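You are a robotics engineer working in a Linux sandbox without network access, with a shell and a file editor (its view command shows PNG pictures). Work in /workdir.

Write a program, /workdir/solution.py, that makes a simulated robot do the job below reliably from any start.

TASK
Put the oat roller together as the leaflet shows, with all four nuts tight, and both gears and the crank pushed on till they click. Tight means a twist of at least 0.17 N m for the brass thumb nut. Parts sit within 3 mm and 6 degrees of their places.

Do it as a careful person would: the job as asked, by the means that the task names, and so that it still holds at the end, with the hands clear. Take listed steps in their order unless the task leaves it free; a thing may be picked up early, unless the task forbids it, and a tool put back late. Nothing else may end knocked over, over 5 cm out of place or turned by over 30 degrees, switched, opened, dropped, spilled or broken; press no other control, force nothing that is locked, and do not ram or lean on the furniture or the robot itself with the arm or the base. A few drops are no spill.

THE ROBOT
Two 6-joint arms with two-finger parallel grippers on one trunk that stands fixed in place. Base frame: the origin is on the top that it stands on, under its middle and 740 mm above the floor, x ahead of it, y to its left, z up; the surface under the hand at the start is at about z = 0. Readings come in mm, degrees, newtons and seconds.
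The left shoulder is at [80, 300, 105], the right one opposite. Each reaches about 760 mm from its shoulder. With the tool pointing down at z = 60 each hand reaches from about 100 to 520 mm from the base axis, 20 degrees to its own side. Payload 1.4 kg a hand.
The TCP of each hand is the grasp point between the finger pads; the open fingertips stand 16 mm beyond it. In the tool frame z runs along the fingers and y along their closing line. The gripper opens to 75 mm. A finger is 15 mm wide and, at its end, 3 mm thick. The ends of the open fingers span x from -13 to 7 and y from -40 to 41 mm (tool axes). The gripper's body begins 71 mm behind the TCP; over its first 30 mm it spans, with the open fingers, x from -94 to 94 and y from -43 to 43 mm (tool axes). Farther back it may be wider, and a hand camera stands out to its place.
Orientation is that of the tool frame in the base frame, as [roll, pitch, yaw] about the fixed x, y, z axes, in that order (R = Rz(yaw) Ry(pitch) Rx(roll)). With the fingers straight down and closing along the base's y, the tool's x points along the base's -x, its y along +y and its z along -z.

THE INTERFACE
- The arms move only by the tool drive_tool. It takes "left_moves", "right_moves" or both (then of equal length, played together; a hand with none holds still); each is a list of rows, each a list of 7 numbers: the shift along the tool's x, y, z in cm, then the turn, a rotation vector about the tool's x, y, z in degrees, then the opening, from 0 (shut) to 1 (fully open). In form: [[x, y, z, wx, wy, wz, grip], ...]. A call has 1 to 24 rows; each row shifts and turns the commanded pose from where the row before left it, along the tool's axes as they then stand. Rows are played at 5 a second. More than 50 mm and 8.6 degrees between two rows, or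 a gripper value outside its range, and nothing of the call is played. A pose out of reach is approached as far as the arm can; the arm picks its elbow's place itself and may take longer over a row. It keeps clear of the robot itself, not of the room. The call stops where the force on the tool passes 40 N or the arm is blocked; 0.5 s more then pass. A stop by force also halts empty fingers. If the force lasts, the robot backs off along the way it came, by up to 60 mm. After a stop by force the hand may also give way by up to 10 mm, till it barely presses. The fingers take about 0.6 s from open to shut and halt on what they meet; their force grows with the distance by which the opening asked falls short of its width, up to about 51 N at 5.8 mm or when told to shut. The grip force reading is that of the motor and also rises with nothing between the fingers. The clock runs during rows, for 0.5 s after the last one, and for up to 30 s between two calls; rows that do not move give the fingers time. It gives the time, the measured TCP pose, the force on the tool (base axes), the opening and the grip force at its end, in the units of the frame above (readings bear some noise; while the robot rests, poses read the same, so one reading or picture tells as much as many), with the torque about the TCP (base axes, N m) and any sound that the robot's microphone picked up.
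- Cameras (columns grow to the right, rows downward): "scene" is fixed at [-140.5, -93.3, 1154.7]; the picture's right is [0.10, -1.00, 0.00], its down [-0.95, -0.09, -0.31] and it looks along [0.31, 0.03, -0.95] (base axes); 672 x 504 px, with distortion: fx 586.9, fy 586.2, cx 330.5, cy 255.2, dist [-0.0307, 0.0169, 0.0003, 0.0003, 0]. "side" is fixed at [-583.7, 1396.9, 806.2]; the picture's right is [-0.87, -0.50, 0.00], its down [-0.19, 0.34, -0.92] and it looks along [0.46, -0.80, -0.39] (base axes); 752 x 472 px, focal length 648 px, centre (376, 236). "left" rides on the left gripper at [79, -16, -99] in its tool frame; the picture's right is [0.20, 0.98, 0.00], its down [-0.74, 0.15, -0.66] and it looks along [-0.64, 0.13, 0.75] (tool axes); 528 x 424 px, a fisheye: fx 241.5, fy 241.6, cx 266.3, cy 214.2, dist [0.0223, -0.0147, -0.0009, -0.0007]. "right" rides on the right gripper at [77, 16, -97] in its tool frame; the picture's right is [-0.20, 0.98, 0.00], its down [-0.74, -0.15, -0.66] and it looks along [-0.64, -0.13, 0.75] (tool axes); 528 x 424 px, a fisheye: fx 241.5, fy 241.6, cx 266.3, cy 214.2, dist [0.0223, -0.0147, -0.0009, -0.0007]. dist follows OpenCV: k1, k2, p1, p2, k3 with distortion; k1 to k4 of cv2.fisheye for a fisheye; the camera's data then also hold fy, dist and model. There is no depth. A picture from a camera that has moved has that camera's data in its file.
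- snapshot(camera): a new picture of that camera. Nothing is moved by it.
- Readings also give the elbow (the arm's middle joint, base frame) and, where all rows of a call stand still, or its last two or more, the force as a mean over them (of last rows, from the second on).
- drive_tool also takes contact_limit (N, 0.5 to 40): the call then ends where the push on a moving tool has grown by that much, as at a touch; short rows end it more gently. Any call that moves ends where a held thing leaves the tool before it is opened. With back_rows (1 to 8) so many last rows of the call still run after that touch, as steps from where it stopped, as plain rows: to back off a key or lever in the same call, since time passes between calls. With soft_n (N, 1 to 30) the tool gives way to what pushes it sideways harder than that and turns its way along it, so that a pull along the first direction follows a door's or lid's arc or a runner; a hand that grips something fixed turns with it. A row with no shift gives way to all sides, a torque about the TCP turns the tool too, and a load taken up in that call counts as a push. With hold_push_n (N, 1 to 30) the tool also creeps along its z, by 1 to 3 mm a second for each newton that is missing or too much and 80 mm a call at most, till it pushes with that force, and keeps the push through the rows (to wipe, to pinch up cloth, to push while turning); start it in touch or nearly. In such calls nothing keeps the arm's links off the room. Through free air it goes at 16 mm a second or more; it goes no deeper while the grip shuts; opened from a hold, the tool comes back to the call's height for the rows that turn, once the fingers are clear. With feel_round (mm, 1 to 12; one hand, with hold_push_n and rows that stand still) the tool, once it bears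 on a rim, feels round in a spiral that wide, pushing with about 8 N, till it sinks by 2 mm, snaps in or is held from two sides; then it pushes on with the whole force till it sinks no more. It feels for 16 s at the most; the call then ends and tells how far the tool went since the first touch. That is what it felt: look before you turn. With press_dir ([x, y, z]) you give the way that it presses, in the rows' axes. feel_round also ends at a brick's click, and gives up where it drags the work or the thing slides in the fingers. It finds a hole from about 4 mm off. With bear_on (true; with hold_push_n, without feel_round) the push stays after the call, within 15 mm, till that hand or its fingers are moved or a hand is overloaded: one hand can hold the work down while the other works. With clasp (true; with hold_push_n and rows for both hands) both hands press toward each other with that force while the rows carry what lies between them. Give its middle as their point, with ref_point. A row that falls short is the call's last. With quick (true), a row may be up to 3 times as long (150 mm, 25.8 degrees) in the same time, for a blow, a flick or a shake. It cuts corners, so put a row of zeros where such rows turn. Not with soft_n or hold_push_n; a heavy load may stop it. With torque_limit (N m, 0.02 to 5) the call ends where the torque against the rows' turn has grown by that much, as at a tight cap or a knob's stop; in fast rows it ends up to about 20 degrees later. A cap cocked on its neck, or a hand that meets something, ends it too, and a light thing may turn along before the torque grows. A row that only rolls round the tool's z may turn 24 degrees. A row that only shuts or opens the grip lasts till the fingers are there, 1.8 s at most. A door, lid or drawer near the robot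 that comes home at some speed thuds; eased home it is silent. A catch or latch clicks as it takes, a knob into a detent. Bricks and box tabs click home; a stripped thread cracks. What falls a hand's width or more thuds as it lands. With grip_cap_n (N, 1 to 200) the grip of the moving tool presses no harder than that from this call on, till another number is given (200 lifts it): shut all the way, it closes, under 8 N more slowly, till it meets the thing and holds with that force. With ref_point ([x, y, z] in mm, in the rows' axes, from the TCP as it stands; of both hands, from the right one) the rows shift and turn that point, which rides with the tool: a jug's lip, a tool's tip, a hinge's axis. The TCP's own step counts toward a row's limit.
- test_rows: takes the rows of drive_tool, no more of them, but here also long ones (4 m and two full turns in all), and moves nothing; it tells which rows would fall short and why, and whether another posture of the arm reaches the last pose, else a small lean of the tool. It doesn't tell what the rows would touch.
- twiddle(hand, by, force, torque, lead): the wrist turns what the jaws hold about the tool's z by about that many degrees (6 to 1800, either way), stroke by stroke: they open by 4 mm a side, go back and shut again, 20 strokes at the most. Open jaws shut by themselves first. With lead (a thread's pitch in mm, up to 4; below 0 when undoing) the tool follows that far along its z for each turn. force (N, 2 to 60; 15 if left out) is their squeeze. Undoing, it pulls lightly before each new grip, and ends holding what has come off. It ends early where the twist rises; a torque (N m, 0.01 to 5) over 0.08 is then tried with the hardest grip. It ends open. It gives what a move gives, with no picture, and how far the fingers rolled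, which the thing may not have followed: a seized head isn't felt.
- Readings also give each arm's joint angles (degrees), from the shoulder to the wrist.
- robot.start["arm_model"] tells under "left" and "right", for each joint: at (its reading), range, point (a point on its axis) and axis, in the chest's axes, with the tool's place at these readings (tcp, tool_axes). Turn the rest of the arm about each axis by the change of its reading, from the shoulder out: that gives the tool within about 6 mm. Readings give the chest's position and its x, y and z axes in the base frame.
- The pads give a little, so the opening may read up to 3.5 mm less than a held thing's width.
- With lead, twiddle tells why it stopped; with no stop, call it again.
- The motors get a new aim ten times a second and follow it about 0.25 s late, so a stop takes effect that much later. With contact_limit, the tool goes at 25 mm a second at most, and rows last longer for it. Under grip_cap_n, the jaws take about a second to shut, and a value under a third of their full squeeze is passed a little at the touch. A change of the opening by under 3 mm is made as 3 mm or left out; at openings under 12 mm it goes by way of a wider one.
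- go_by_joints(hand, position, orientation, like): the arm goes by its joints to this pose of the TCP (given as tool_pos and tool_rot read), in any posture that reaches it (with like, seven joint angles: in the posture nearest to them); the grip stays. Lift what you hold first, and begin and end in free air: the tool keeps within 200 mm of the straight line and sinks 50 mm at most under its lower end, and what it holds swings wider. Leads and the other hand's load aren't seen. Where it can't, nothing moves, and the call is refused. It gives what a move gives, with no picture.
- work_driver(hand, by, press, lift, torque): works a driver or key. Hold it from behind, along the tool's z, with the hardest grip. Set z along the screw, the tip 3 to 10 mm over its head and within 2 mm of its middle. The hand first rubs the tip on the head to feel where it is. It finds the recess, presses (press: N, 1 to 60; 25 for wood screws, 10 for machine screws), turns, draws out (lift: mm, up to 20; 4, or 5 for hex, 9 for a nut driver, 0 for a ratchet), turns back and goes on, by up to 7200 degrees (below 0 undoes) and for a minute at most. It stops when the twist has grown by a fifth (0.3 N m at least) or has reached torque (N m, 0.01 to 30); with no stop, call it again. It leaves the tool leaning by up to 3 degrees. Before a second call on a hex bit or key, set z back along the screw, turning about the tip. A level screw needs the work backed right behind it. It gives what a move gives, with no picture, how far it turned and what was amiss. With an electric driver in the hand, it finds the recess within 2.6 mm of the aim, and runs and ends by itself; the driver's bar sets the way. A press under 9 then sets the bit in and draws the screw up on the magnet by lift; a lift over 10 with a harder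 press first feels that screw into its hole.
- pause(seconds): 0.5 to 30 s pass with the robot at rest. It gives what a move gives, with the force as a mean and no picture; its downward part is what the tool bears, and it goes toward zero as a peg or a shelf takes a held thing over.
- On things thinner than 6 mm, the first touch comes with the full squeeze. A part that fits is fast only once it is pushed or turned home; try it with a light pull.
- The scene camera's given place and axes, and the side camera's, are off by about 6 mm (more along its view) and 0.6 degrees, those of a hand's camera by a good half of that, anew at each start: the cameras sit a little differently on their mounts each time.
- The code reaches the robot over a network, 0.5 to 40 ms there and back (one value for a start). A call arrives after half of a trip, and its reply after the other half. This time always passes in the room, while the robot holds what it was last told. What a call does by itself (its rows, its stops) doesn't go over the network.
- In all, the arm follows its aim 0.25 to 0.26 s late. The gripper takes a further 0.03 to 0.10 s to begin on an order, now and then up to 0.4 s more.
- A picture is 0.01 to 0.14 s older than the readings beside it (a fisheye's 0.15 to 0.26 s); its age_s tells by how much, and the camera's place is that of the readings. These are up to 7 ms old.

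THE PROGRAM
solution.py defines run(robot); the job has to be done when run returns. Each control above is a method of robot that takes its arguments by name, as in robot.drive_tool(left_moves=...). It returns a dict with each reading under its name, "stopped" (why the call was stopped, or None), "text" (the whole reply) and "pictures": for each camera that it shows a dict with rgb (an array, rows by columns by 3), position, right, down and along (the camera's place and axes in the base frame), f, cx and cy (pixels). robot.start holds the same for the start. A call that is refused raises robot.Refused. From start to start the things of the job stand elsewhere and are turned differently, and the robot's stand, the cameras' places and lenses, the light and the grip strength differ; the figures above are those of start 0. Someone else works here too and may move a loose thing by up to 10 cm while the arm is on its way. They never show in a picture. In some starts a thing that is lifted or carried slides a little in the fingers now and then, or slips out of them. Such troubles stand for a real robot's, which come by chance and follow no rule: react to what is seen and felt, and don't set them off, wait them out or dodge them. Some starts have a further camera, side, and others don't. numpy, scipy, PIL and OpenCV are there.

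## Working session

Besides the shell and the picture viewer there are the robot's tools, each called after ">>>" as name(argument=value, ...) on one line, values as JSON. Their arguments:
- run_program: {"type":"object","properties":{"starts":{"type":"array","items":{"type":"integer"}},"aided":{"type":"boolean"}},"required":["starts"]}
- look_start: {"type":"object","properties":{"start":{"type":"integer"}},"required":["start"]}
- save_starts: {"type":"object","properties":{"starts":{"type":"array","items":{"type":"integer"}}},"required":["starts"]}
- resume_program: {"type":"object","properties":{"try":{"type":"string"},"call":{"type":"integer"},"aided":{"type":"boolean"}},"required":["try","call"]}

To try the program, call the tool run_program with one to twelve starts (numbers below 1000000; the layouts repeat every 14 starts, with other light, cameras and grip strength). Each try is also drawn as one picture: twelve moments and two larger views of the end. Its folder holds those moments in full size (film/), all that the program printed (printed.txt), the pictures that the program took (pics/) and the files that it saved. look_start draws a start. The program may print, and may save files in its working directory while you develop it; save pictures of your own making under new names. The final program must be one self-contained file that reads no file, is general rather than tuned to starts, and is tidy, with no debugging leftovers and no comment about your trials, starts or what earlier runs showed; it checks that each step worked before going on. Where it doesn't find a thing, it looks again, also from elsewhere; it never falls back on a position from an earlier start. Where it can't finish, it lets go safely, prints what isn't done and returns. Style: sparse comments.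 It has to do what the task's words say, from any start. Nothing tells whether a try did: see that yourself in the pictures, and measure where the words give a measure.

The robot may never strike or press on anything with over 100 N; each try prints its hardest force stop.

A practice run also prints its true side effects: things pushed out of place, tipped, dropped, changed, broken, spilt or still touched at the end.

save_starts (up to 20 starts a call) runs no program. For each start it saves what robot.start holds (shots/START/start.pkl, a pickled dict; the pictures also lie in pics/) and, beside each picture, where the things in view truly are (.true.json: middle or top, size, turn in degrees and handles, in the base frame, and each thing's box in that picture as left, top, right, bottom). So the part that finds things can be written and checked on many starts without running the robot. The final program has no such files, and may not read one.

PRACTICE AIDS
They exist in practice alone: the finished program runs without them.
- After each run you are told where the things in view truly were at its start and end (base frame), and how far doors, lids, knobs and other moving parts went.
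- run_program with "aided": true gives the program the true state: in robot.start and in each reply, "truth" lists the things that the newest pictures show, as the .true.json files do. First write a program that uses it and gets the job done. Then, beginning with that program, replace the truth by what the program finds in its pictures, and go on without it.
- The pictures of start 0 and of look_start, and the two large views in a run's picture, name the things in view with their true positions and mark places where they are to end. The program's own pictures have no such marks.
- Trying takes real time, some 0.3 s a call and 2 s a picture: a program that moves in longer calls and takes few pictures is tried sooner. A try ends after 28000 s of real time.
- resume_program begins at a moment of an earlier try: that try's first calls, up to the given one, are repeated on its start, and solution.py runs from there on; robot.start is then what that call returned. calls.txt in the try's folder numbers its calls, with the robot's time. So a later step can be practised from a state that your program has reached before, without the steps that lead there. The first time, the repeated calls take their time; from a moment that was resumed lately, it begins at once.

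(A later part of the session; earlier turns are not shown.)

View /tmp/v.png

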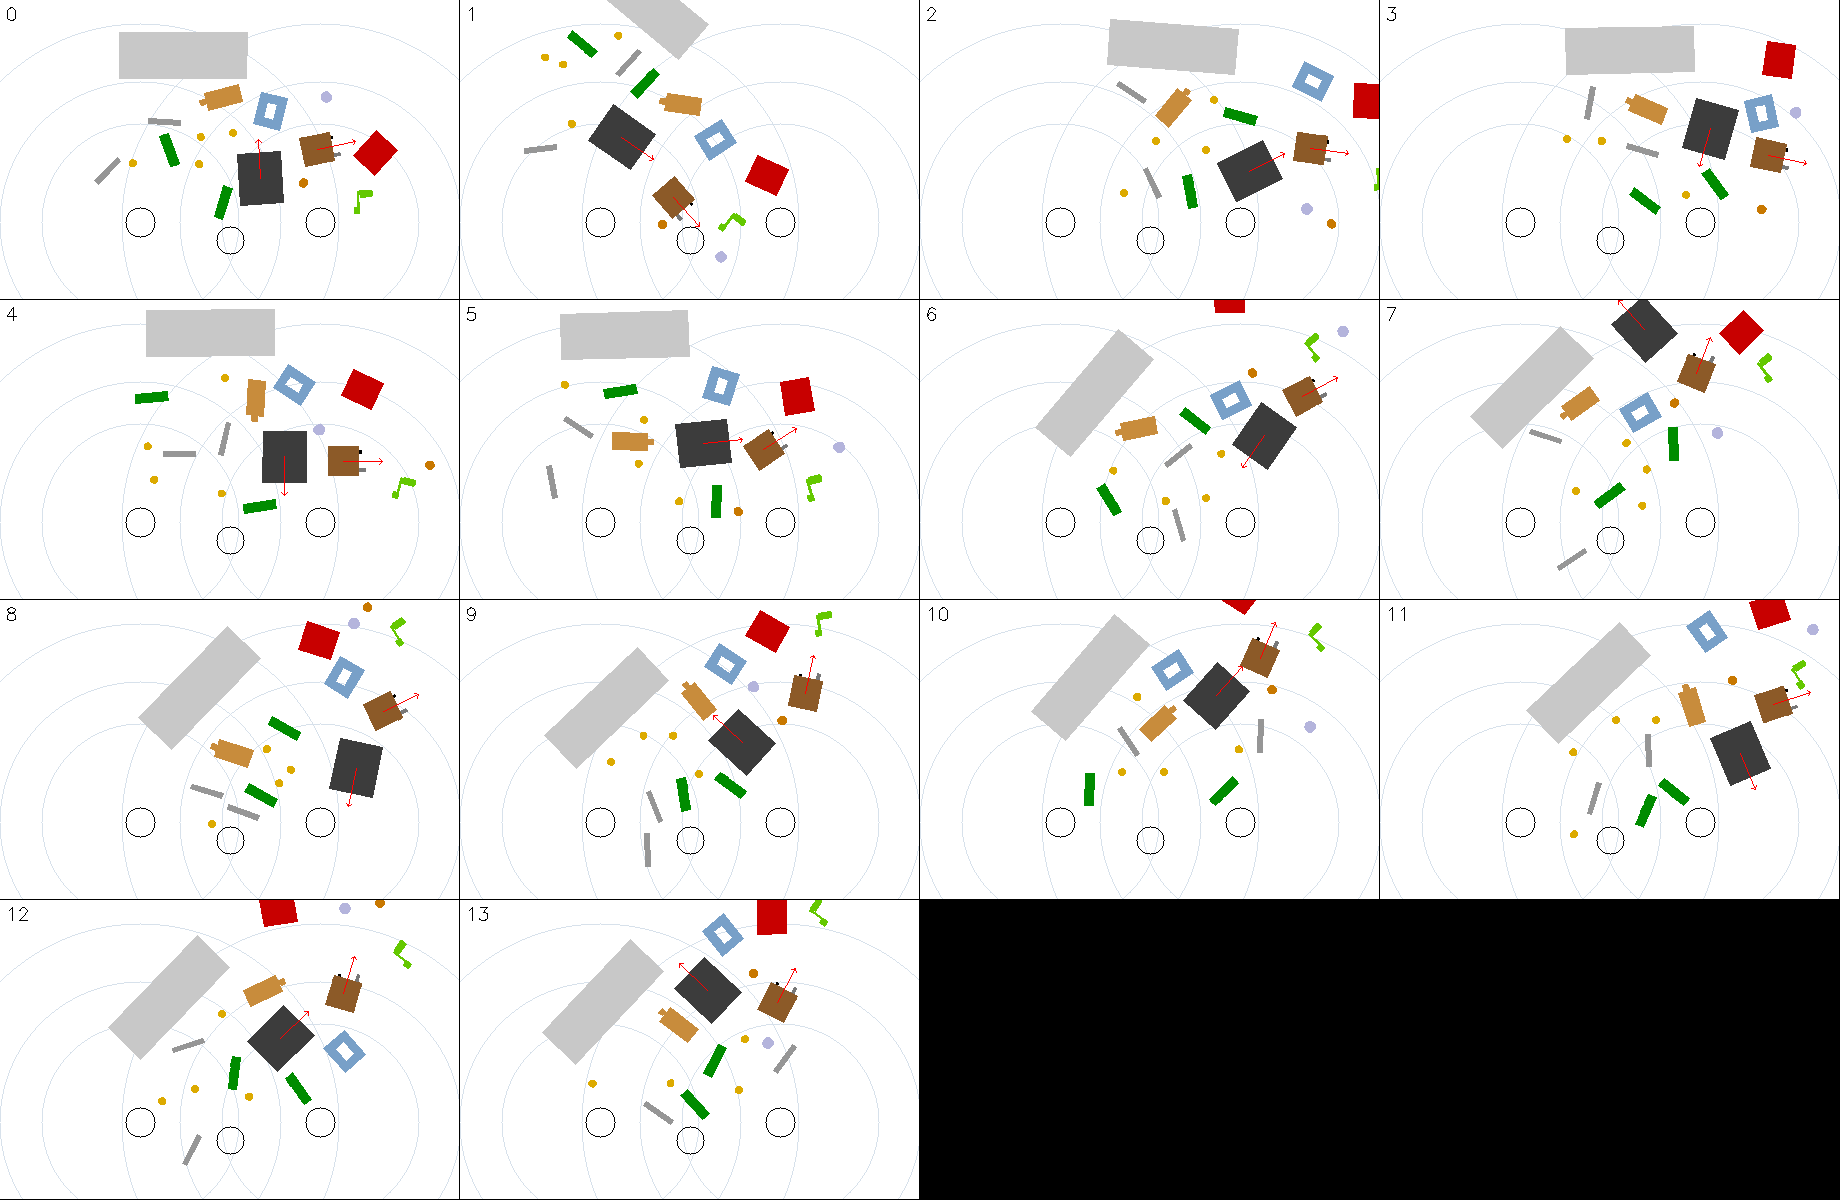

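```bash
cd /workdir && ls runs | tr '\n' ' '; for d in runs/020_*; do echo == $d; grep -E "lift|hauled|after|DRAW|over|pressed|drawn|!|PICK" $d/log.txt | cut -c1-210 | head -32; done; python3 -c "import numpy; print(numpy.__version__)"
```

```text
002_start0 003_start0 004_start0 005_start0 005_start14 007_start0 008_start4 009_start4 010_start4 011_start18 011_start4 012_start4 013_start4 014_start4 015_start4 016_start4 017_start18 017_start4 018_start18 018_start4 019_start4 020_start11 020_start12 020_start13 020_start7 021_start28 021_start29 021_start30 021_start33 021_start34 021_start35 021_start36 021_start37 021_start38 021_start39 021_start40 021_start41 == runs/020_start11
4 10 DRAW lid [ 763. -534.    0.] [[-0.14, -0.97, 0.2], [-0.68, -0.05, -0.73], [0.72, -0.24, -0.66]] [24.51 20.57 10.8 ] [-133.99   44.68    0.  ]
10 28 over [1.01 0.63 3.35] [-0.7   0.49  0.07] [ -14.91   67.7    42.07   20.72   91.05 -101.9 ] None
11 31 pressed [-1.88 -0.02 -1.93] [-3.18  1.23  3.26] None
12 37 drawn [-141.04   45.62  -11.47] [ 3.68 -1.53  0.45] None
14 40 after [ 631.09 -490.11    0.  ] 0.1242576163766667
15 42 DRAW white gear [ 700. -675.    0.] [[0.56, 0.8, -0.23], [0.52, -0.12, 0.84], [0.65, -0.59, -0.48]] [-7.66 -6.43 12.  ] [-51.75  30.36   0.  ]
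21 59 over [-1.38 -0.67  2.98] [-0.12 -0.03  0.47] [-32.56  67.48  47.48   4.01  97.55  80.45] None
22 65 pressed [-2.06  0.37 -3.11] [ 0.15 -0.09  3.73] None
23 71 drawn [-56.96  32.88 -12.75] [ 4.13 -2.85  1.41] None
25 75 after [ 666.19 -652.83    0.02] 0.8025707256839413
== runs/020_start12
4 11 PICK base left [ 338. -170.    0.] tool z [ 0.13 -0.48 -0.87] x [-0.22  0.84 -0.5 ] centre [-39. -42. 100.] cost 0.3 0.64 6
14 36 lift 16 5.8 [1.64 3.2  3.3 ] [ -1.13   3.05 -19.67] [-0.2   0.1   0.01] 1.1
15 42 hauled 5.8 [ 1.17 -4.37  0.27] [  3.49 -11.67 -13.48] [-0.21  0.09 -0.02] 1.3
19 52 after [ 334.03 -132.49  -63.81] [ 330.94 -133.05  -65.  ] 0.6972010117610374 from [ 337.04 -169.98  -45.12] stud [-39 -42] step [-0.64 55.94]
20 54 PICK base right [ 331. -133.   -0.] tool z [ 0.29  0.41 -0.87] x [-0.5  -0.71 -0.5 ] centre [ 39.  42. 100.] cost 0.3 0.5 6
29 78 lift 16 5.8 [-0.44 -3.71  2.23] [  0.83   0.93 -16.49] [ 0.26  0.01 -0.01] 1.1
30 81 lift 20 5.8 [-0.65 -4.71  2.43] [  1.28   0.86 -15.32] [0.08 0.23 0.04] 1.3
31 84 lift 24 5.8 [-0.86 -4.71  2.93] [ -2.02  -0.64 -17.92] [0.15 0.14 0.05] 1.1
32 87 lift 28 5.8 [ 0.03 -3.81  4.53] [  1.82   1.92 -19.05] [ 0.05 -0.02 -0.05] 0.8
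33 95 hauled 5.8 [ 0.87 -0.27  0.49] [ -2.11   4.11 -24.27] [-0.1  -0.26  0.04] 0.6
37 110 after [ 319.06 -195.68  -94.48] [ 318.66 -194.05  -97.77] 0.6590783643576479 from [ 330.65 -134.06  -64.91] stud [39 42] step [-27.33 -86.28]
38 111 PICK base right [ 319. -194.   -0.] tool z [ 0.24  0.1  -0.97] x [-0.89 -0.37 -0.26] centre [-39.  42. 100.] cost 0.07 0.8 6
48 131 lift 16 5.8 [ 1.14 -1.44  2.71] [  2.92   2.54 -13.87] [ 0.32  0.25 -0.01] 0.8
49 134 lift 20 5.8 [ 1.73 -2.24  3.82] [ -1.85   0.43 -17.74] [ 0.4  -0.08  0.02] 0.7
50 140 hauled 5.8 [-1.74 -2.54 -0.16] [ -4.75   0.45 -20.37] [0.35 0.06 0.01] 0.7
54 152 after [ 333.61 -216.61 -111.47] [ 332.79 -214.58 -112.43] 0.646243039644934 from [ 318.87 -193.56  -97.64] stud [-39  42] step [ 21.29 -35.2 ]
55 156 DRAW lid [ 769. -161.    0.] [[-0.31, 0.92, -0.23], [0.41, 0.34, 0.84], [0.86, 0.17, -0.48]] [  5.56 -31.51  10.8 ] [-120.42  -23.58    0.  ]
60 168 over [-0.17 -0.73  4.78] [ 0.07 -0.06  1.2 ] [ 5.52 57.01 68.89 -7.48 85.29 72.88] None
61 172 pressed [-0.36  0.32 -1.75] [-3.87 -0.97  4.71] None
62 177 drawn [-126.44  -25.24  -12.43] [ 3.96  0.82 -0.13] None
64 180 after [ 648.02 -184.99    0.03] 0.14866579782878278
65 183 DRAW white gear [ 774. -385.    0.] [[-0.26, 0.74, -0.62], [0.42, 0.66, 0.62], [0.87, -0.1, -0.48]] [ 1.74  9.85 12.  ] [-117.92   13.98    0.  ]
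70 193 over [-1.22  0.18  2.88] [-0.01  0.11  0.6 ] [-10.47  63.55  51.32   3.66  86.74  43.01] None
71 198 pressed [-2.93  0.25 -3.39] [-1.53  0.4   4.9 ] None
72 204 drawn [-124.63   13.85  -13.56] [ 4.39 -0.72 -0.03] None
74 208 after [ 695.46 -373.36    0.03] 0.8750180083254361
75 210 DRAW brass gear [ 790. -500.   -0.] [[0.35, 0.9, -0.24], [0.45, 0.06, 0.89], [0.82, -0.42, -0.39]] [ 6.89 -5.79 12.  ] [-57.87  15.85   0.  ]
80 220 over [-1.38  0.18  1.29] [ 1.66 -0.42  0.28] [-16.92  69.78  48.99  -5.93  99.67  79.19] None
81 227 pressed [-1.87  0.43 -3.92] [ 1.05 -0.13  4.05] None
82 230 drawn [-62.09  15.44 -14.42] [ 4.87 -1.1   0.5 ] None
84 234 after [ 731.78 -484.18   -0.01] 0.030293398895149766
== runs/020_start13
4 12 DRAW lid [ 743. -274.   -0.] [[-0.4, 0.69, -0.6], [0.35, 0.72, 0.6], [0.85, 0.03, -0.53]] [-32.    0.   10.8] [-83.08  -3.11   0.  ]
10 28 over [ 1.1  -0.75  2.54] [-3.52 -0.33  1.11] [-1.04 52.13 71.31  0.25 87.95 43.43] None
11 33 pressed [-0.91  1.06 -1.74] [ 1.92 -0.29  4.52] None
12 38 drawn [-90.3   -4.01 -10.97] [4.29 0.57 0.61] None
14 42 after [ 659.81 -277.08   -0.02] 0.13564740302508946
15 44 DRAW crank [ 718. -440.   11.] [[-0.07, -0.97, -0.24], [-0.33, 0.25, -0.91], [0.94, 0.02, -0.34]] [ 30.  11. -55.] [-110.18   21.42    0.  ]
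20 61 over [-0.44  0.63  3.58] [ 0.53 -0.06  0.78] [ -6.82  63.91  61.26 -13.68  83.14 -77.75] None
21 64 pressed [-1.13  0.12 -4.19] [ 0.85 -0.48  3.69] None
22 71 drawn [-113.61   22.8    -8.31] [ 3.44 -1.11  1.48] None
24 75 after [ 621.19 -419.11   10.93] 0.5318919124349378
== runs/020_start7
4 10 PICK base right [ 706. -114.    0.] tool z [ 0.69  0.14 -0.71] x [-0.69 -0.14 -0.71] centre [-39.  42. 100.] cost 0.67 1.26 6
13 34 lift 16 5.1 [1.54 0.24 4.83] [ 10.61   4.39 -10.52] [-0.02 -0.01 -0.01] 0.6
14 38    ! ['stopped in row 8 (right hand): the force on the tool passed its limit at 40 N (the readings are from after the stop); the commanded pose is now the measured one']
14 38 hauled 5.1 [33.87  9.54 -1.87] [-3.4 -0.7 -5.9] [ 0.11 -0.19  0.04] 4.3
18 46 after [ 692.66 -113.58   43.11] [ 692.32 -113.11   44.67] 0.4847916990891579 from [ 706.69 -111.13   41.22] stud [-39.  42.] step [-14.19  -4.32]
19 48 PICK base right [ 692. -113.   -0.] tool z [ 0.68  0.18 -0.71] x [-0.68 -0.18 -0.71] centre [-39.  42. 100.] cost 0.67 0.88 6
26 66 lift 16 5.1 [1.86 0.53 4.67] [  0.54   0.64 -11.6 ] [ 0.03 -0.23 -0.01] 0.2
27 70 hauled 5.3 [14.77  3.5   3.41] [ 15.33   4.51 -16.76] [ 0.15 -0.29  0.04] 3.4
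31 82 after [ 659.51 -120.4    48.55] [ 655.56 -120.08   51.96] 0.49685730830639124 from [ 692.77 -113.46   44.76] stud [-39.  42.] step [-33.29 -10.73]
32 84 PICK base right [ 656. -120.   -0.] tool z [ 0.44  0.56 -0.71] x [-0.44 -0.56 -0.71] centre [-39.  42. 100.] cost 0.67 1.31 6
37 91 PICK base right [ 652. -124.   -0.] tool z [ 0.43  0.56 -0.71] x [-0.43 -0.56 -0.71] centre [-39.  42. 100.] cost 0.67 1.27 6
49 117 lift 16 5.8 [0.57 6.36 5.51] [ -6.8   -2.86 -16.91] [-0.11 -0.11 -0.04] 0.8
50 125 hauled 5.4 [7.83 6.72 3.98] [  5.21  -3.09 -14.15] [ 0.13 -0.02  0.09] 3.0
55 143 after [650.56 -72.43  26.95] [647.66 -77.21  25.27] 0.6338090876022711 from [ 652.06 -123.94   52.58] stud [-39.  42.] step [ 1.76 76.73]
2.3.5
```

```bash
cd /workdir && cat runs/019_start4/log.txt | cut -c1-200 | tail -40; grep -h "look" runs/018_start4/log.txt | cut -c1-150 | sed -n '1,200p' | awk 'NR%4==0' | head -30
```

```text
203 489 CARRY white gear 5.847484866110078 tool z [ 0.87 -0.01 -0.49]
206 504   look right pic206 [1.1 0.4] bas63 fra91 bar70 flu77 box87 whi51 cra66
206 504 in hand [-0.1 -1.7 -0.2 -1.2 -0.3  2.4] 0.5195153700808327 F [0.32 0.51 0.33] [ 0.01  0.06 -0.02]
208 508   look right pic208 [0.4 0.1] bas59 fra87 bar79 flu66 lid80 box82 whi55 nut74 cra66
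211 514 settle [0.38 0.1  0.15]
212 520 bite (0, 0) left 9.1 of 12 F [ 0.3   0.07 -0.4 ] [-0.01  0.02  0.01] off [-0.  -0.3  0.   0.9 -0.3  9.1]
215 526   look right pic215 [0.1 0.1] bas62 fra89 bar68 flu73 lid77 box81 whi54 nut72 cra65
219 533 settle [ 0.11 -0.04  0.17]
220 540 bite (0, 0) left 8.3 of 12 F [-0.57  1.79  1.14] [-0.02  0.05 -0.02] off [-0.1 -0.3 -0.1  0.5 -0.6  8.3]
221 546 on F [-3.58  0.78  0.81] [-0.02  0.05 -0.03] off [-0.4 -0.4  0.1  1.3 -1.   2. ]
222 555 push 6 F [-3.08 -1.31 -2.78] [0.1 0.1 0. ] off [-0.1 -0.4 -0.   0.6 -0.3  1.1] False
223 564 push 12 F [-7.59 -1.89 -2.75] [ 0.04  0.09 -0.05] off [ 0.1 -0.1  0.2  0.3 -0.1 -0. ] False
224 573    ! ['heard: snap']
224 573 push 18 F [-9.95 -0.89 -3.82] [-0.05  0.42 -0.07] off [ 0.8 -0.1  0.  -0.3  0.4 -0.9] False
225 582 push 24 F [-15.31  -1.44  -2.5 ] [-0.06  0.21 -0.2 ] off [ 1.1  0.1 -0.2 -0.8  1.4 -1.6] False
226 592 push 30 F [-18.34  -2.7   -6.88] [-0.01  0.12 -0.22] off [ 1.6  0.1 -0.2 -1.2  2.3 -2.2] False
230 615   look right pic230 [0.7 0.3] bas72 fra93 bar77 flu77 box88 whi52 cra69 F88
230 616 SEATED white gear 0.5542389244756412 [ 0.1  0.   0.1  0.3 -0.1  1. ]
230 619 relay brass gear [8, 4] 229
230 624 TROUBLE no place to set the brass gear down
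230 624 Traceback (most recent call last):
  File "solution.py", line 1959, in run
    dev_step(job,step); show_truth(job,'white gear','brass gear','crank',*ROLLERS)
    ~~~~~~~~^^^^^^^^^^
  File "solution.py", line 1932, in dev_step
    getattr(job, step)(); break
    ~~~~~~~~~~~~~~~~~~^^
  File "solution.py", line 1807, in gears
    self.gear('brass gear', -ROLLER_Y, 74)
    ~~~~~~~~~^^^^^^^^^^^^^^^^^^^^^^^^^^^^^
  File "solution.py", line 1790, in gear
    arm, thing, _ = self.fetch(self.loose(kind), [locate])
                    ~~~~~~~~~~^^^^^^^^^^^^^^^^^^^^^^^^^^^^
  File "solution.py", line 1644, in fetch
    self.relay(min(things, key=lambda t: np.linalg.norm(t.middle - places[0].goal[:3, 3])), places)
    ~~~~~~~~~~^^^^^^^^^^^^^^^^^^^^^^^^^^^^^^^^^^^^^^^^^^^^^^^^^^^^^^^^^^^^^^^^^^^^^^^^^^^^^^^^^^^^^
  File "solution.py", line 1633, in relay
    raise Trouble('no place to set the %s down' % kind)
<run_path>.Trouble: no place to set the brass gear down

4 8   look right pic4 [0.1 0. ] bas82 bar96 flu100 bla70 hop81 lid93 box84 whi63 nut97 cra73 F93
17 35   look left pic17 [0.8 0.1] bas73 fra82 flu70 bla65 hop71 lid81 whi84 cra72
33 75   look left pic33 [0.7 0. ] bar88 fra82 bar83 nut96 nut96 nut69 F81
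50 122   look right pic50 [4.3 0.9] fra91 bar63 box73 nut91 nut92 F97
62 150   look right pic62 [0.5 0.2] bas78 fra94 fra85 hop81 box81 nut89 nut85
86 204   look right pic86 [0.3 0.1] bas50 flu83 bla80 hop83 lid89 whi90 cra68
103 252   look right pic103 [1.5 0.4] bas64 fra77 bla70 hop84 lid77 cra62 F68
114 279   look right pic114 [0.4 0.2] bas63 fra86 bar89 fra76 bar81 flu77 bla72 hop84 lid87 whi73 cra81
130 333   look right pic130 [0.2 0.1] bar93 bar81 box89 nut93 nut78 nut79 F98
153 385   look right pic153 [0.4 0.2] bas71 fra81 bar92 fra83 bar93 flu79 bla75 hop77 lid80 box81 whi82 nut79 cra70 F89
168 414   look right pic168 [0.2 0.1] bas76 fra71 bar95 fra80 bar95 flu76 bla78 hop77 lid75 box76 whi92 nut89 cra74
195 472   look right pic195 [0.8 0.2] bas66 fra90 bar90 hop86 box79 F97
212 511   look right pic212 [0.4 0.1] bas78 fra74 bar97 fra95 bar81 flu80 bla82 hop88 box75 whi82 nut91 cra85 F91
223 536   look right pic223 [0.1 0.1] bas76 fra82 bar98 fra90 bar90 flu70 bla56 hop76 lid71 whi90 nut85
237 571   look right pic237 [0.6 0.1] bas57 fra82 fra93 whi43 cra78 cra67 F91
```

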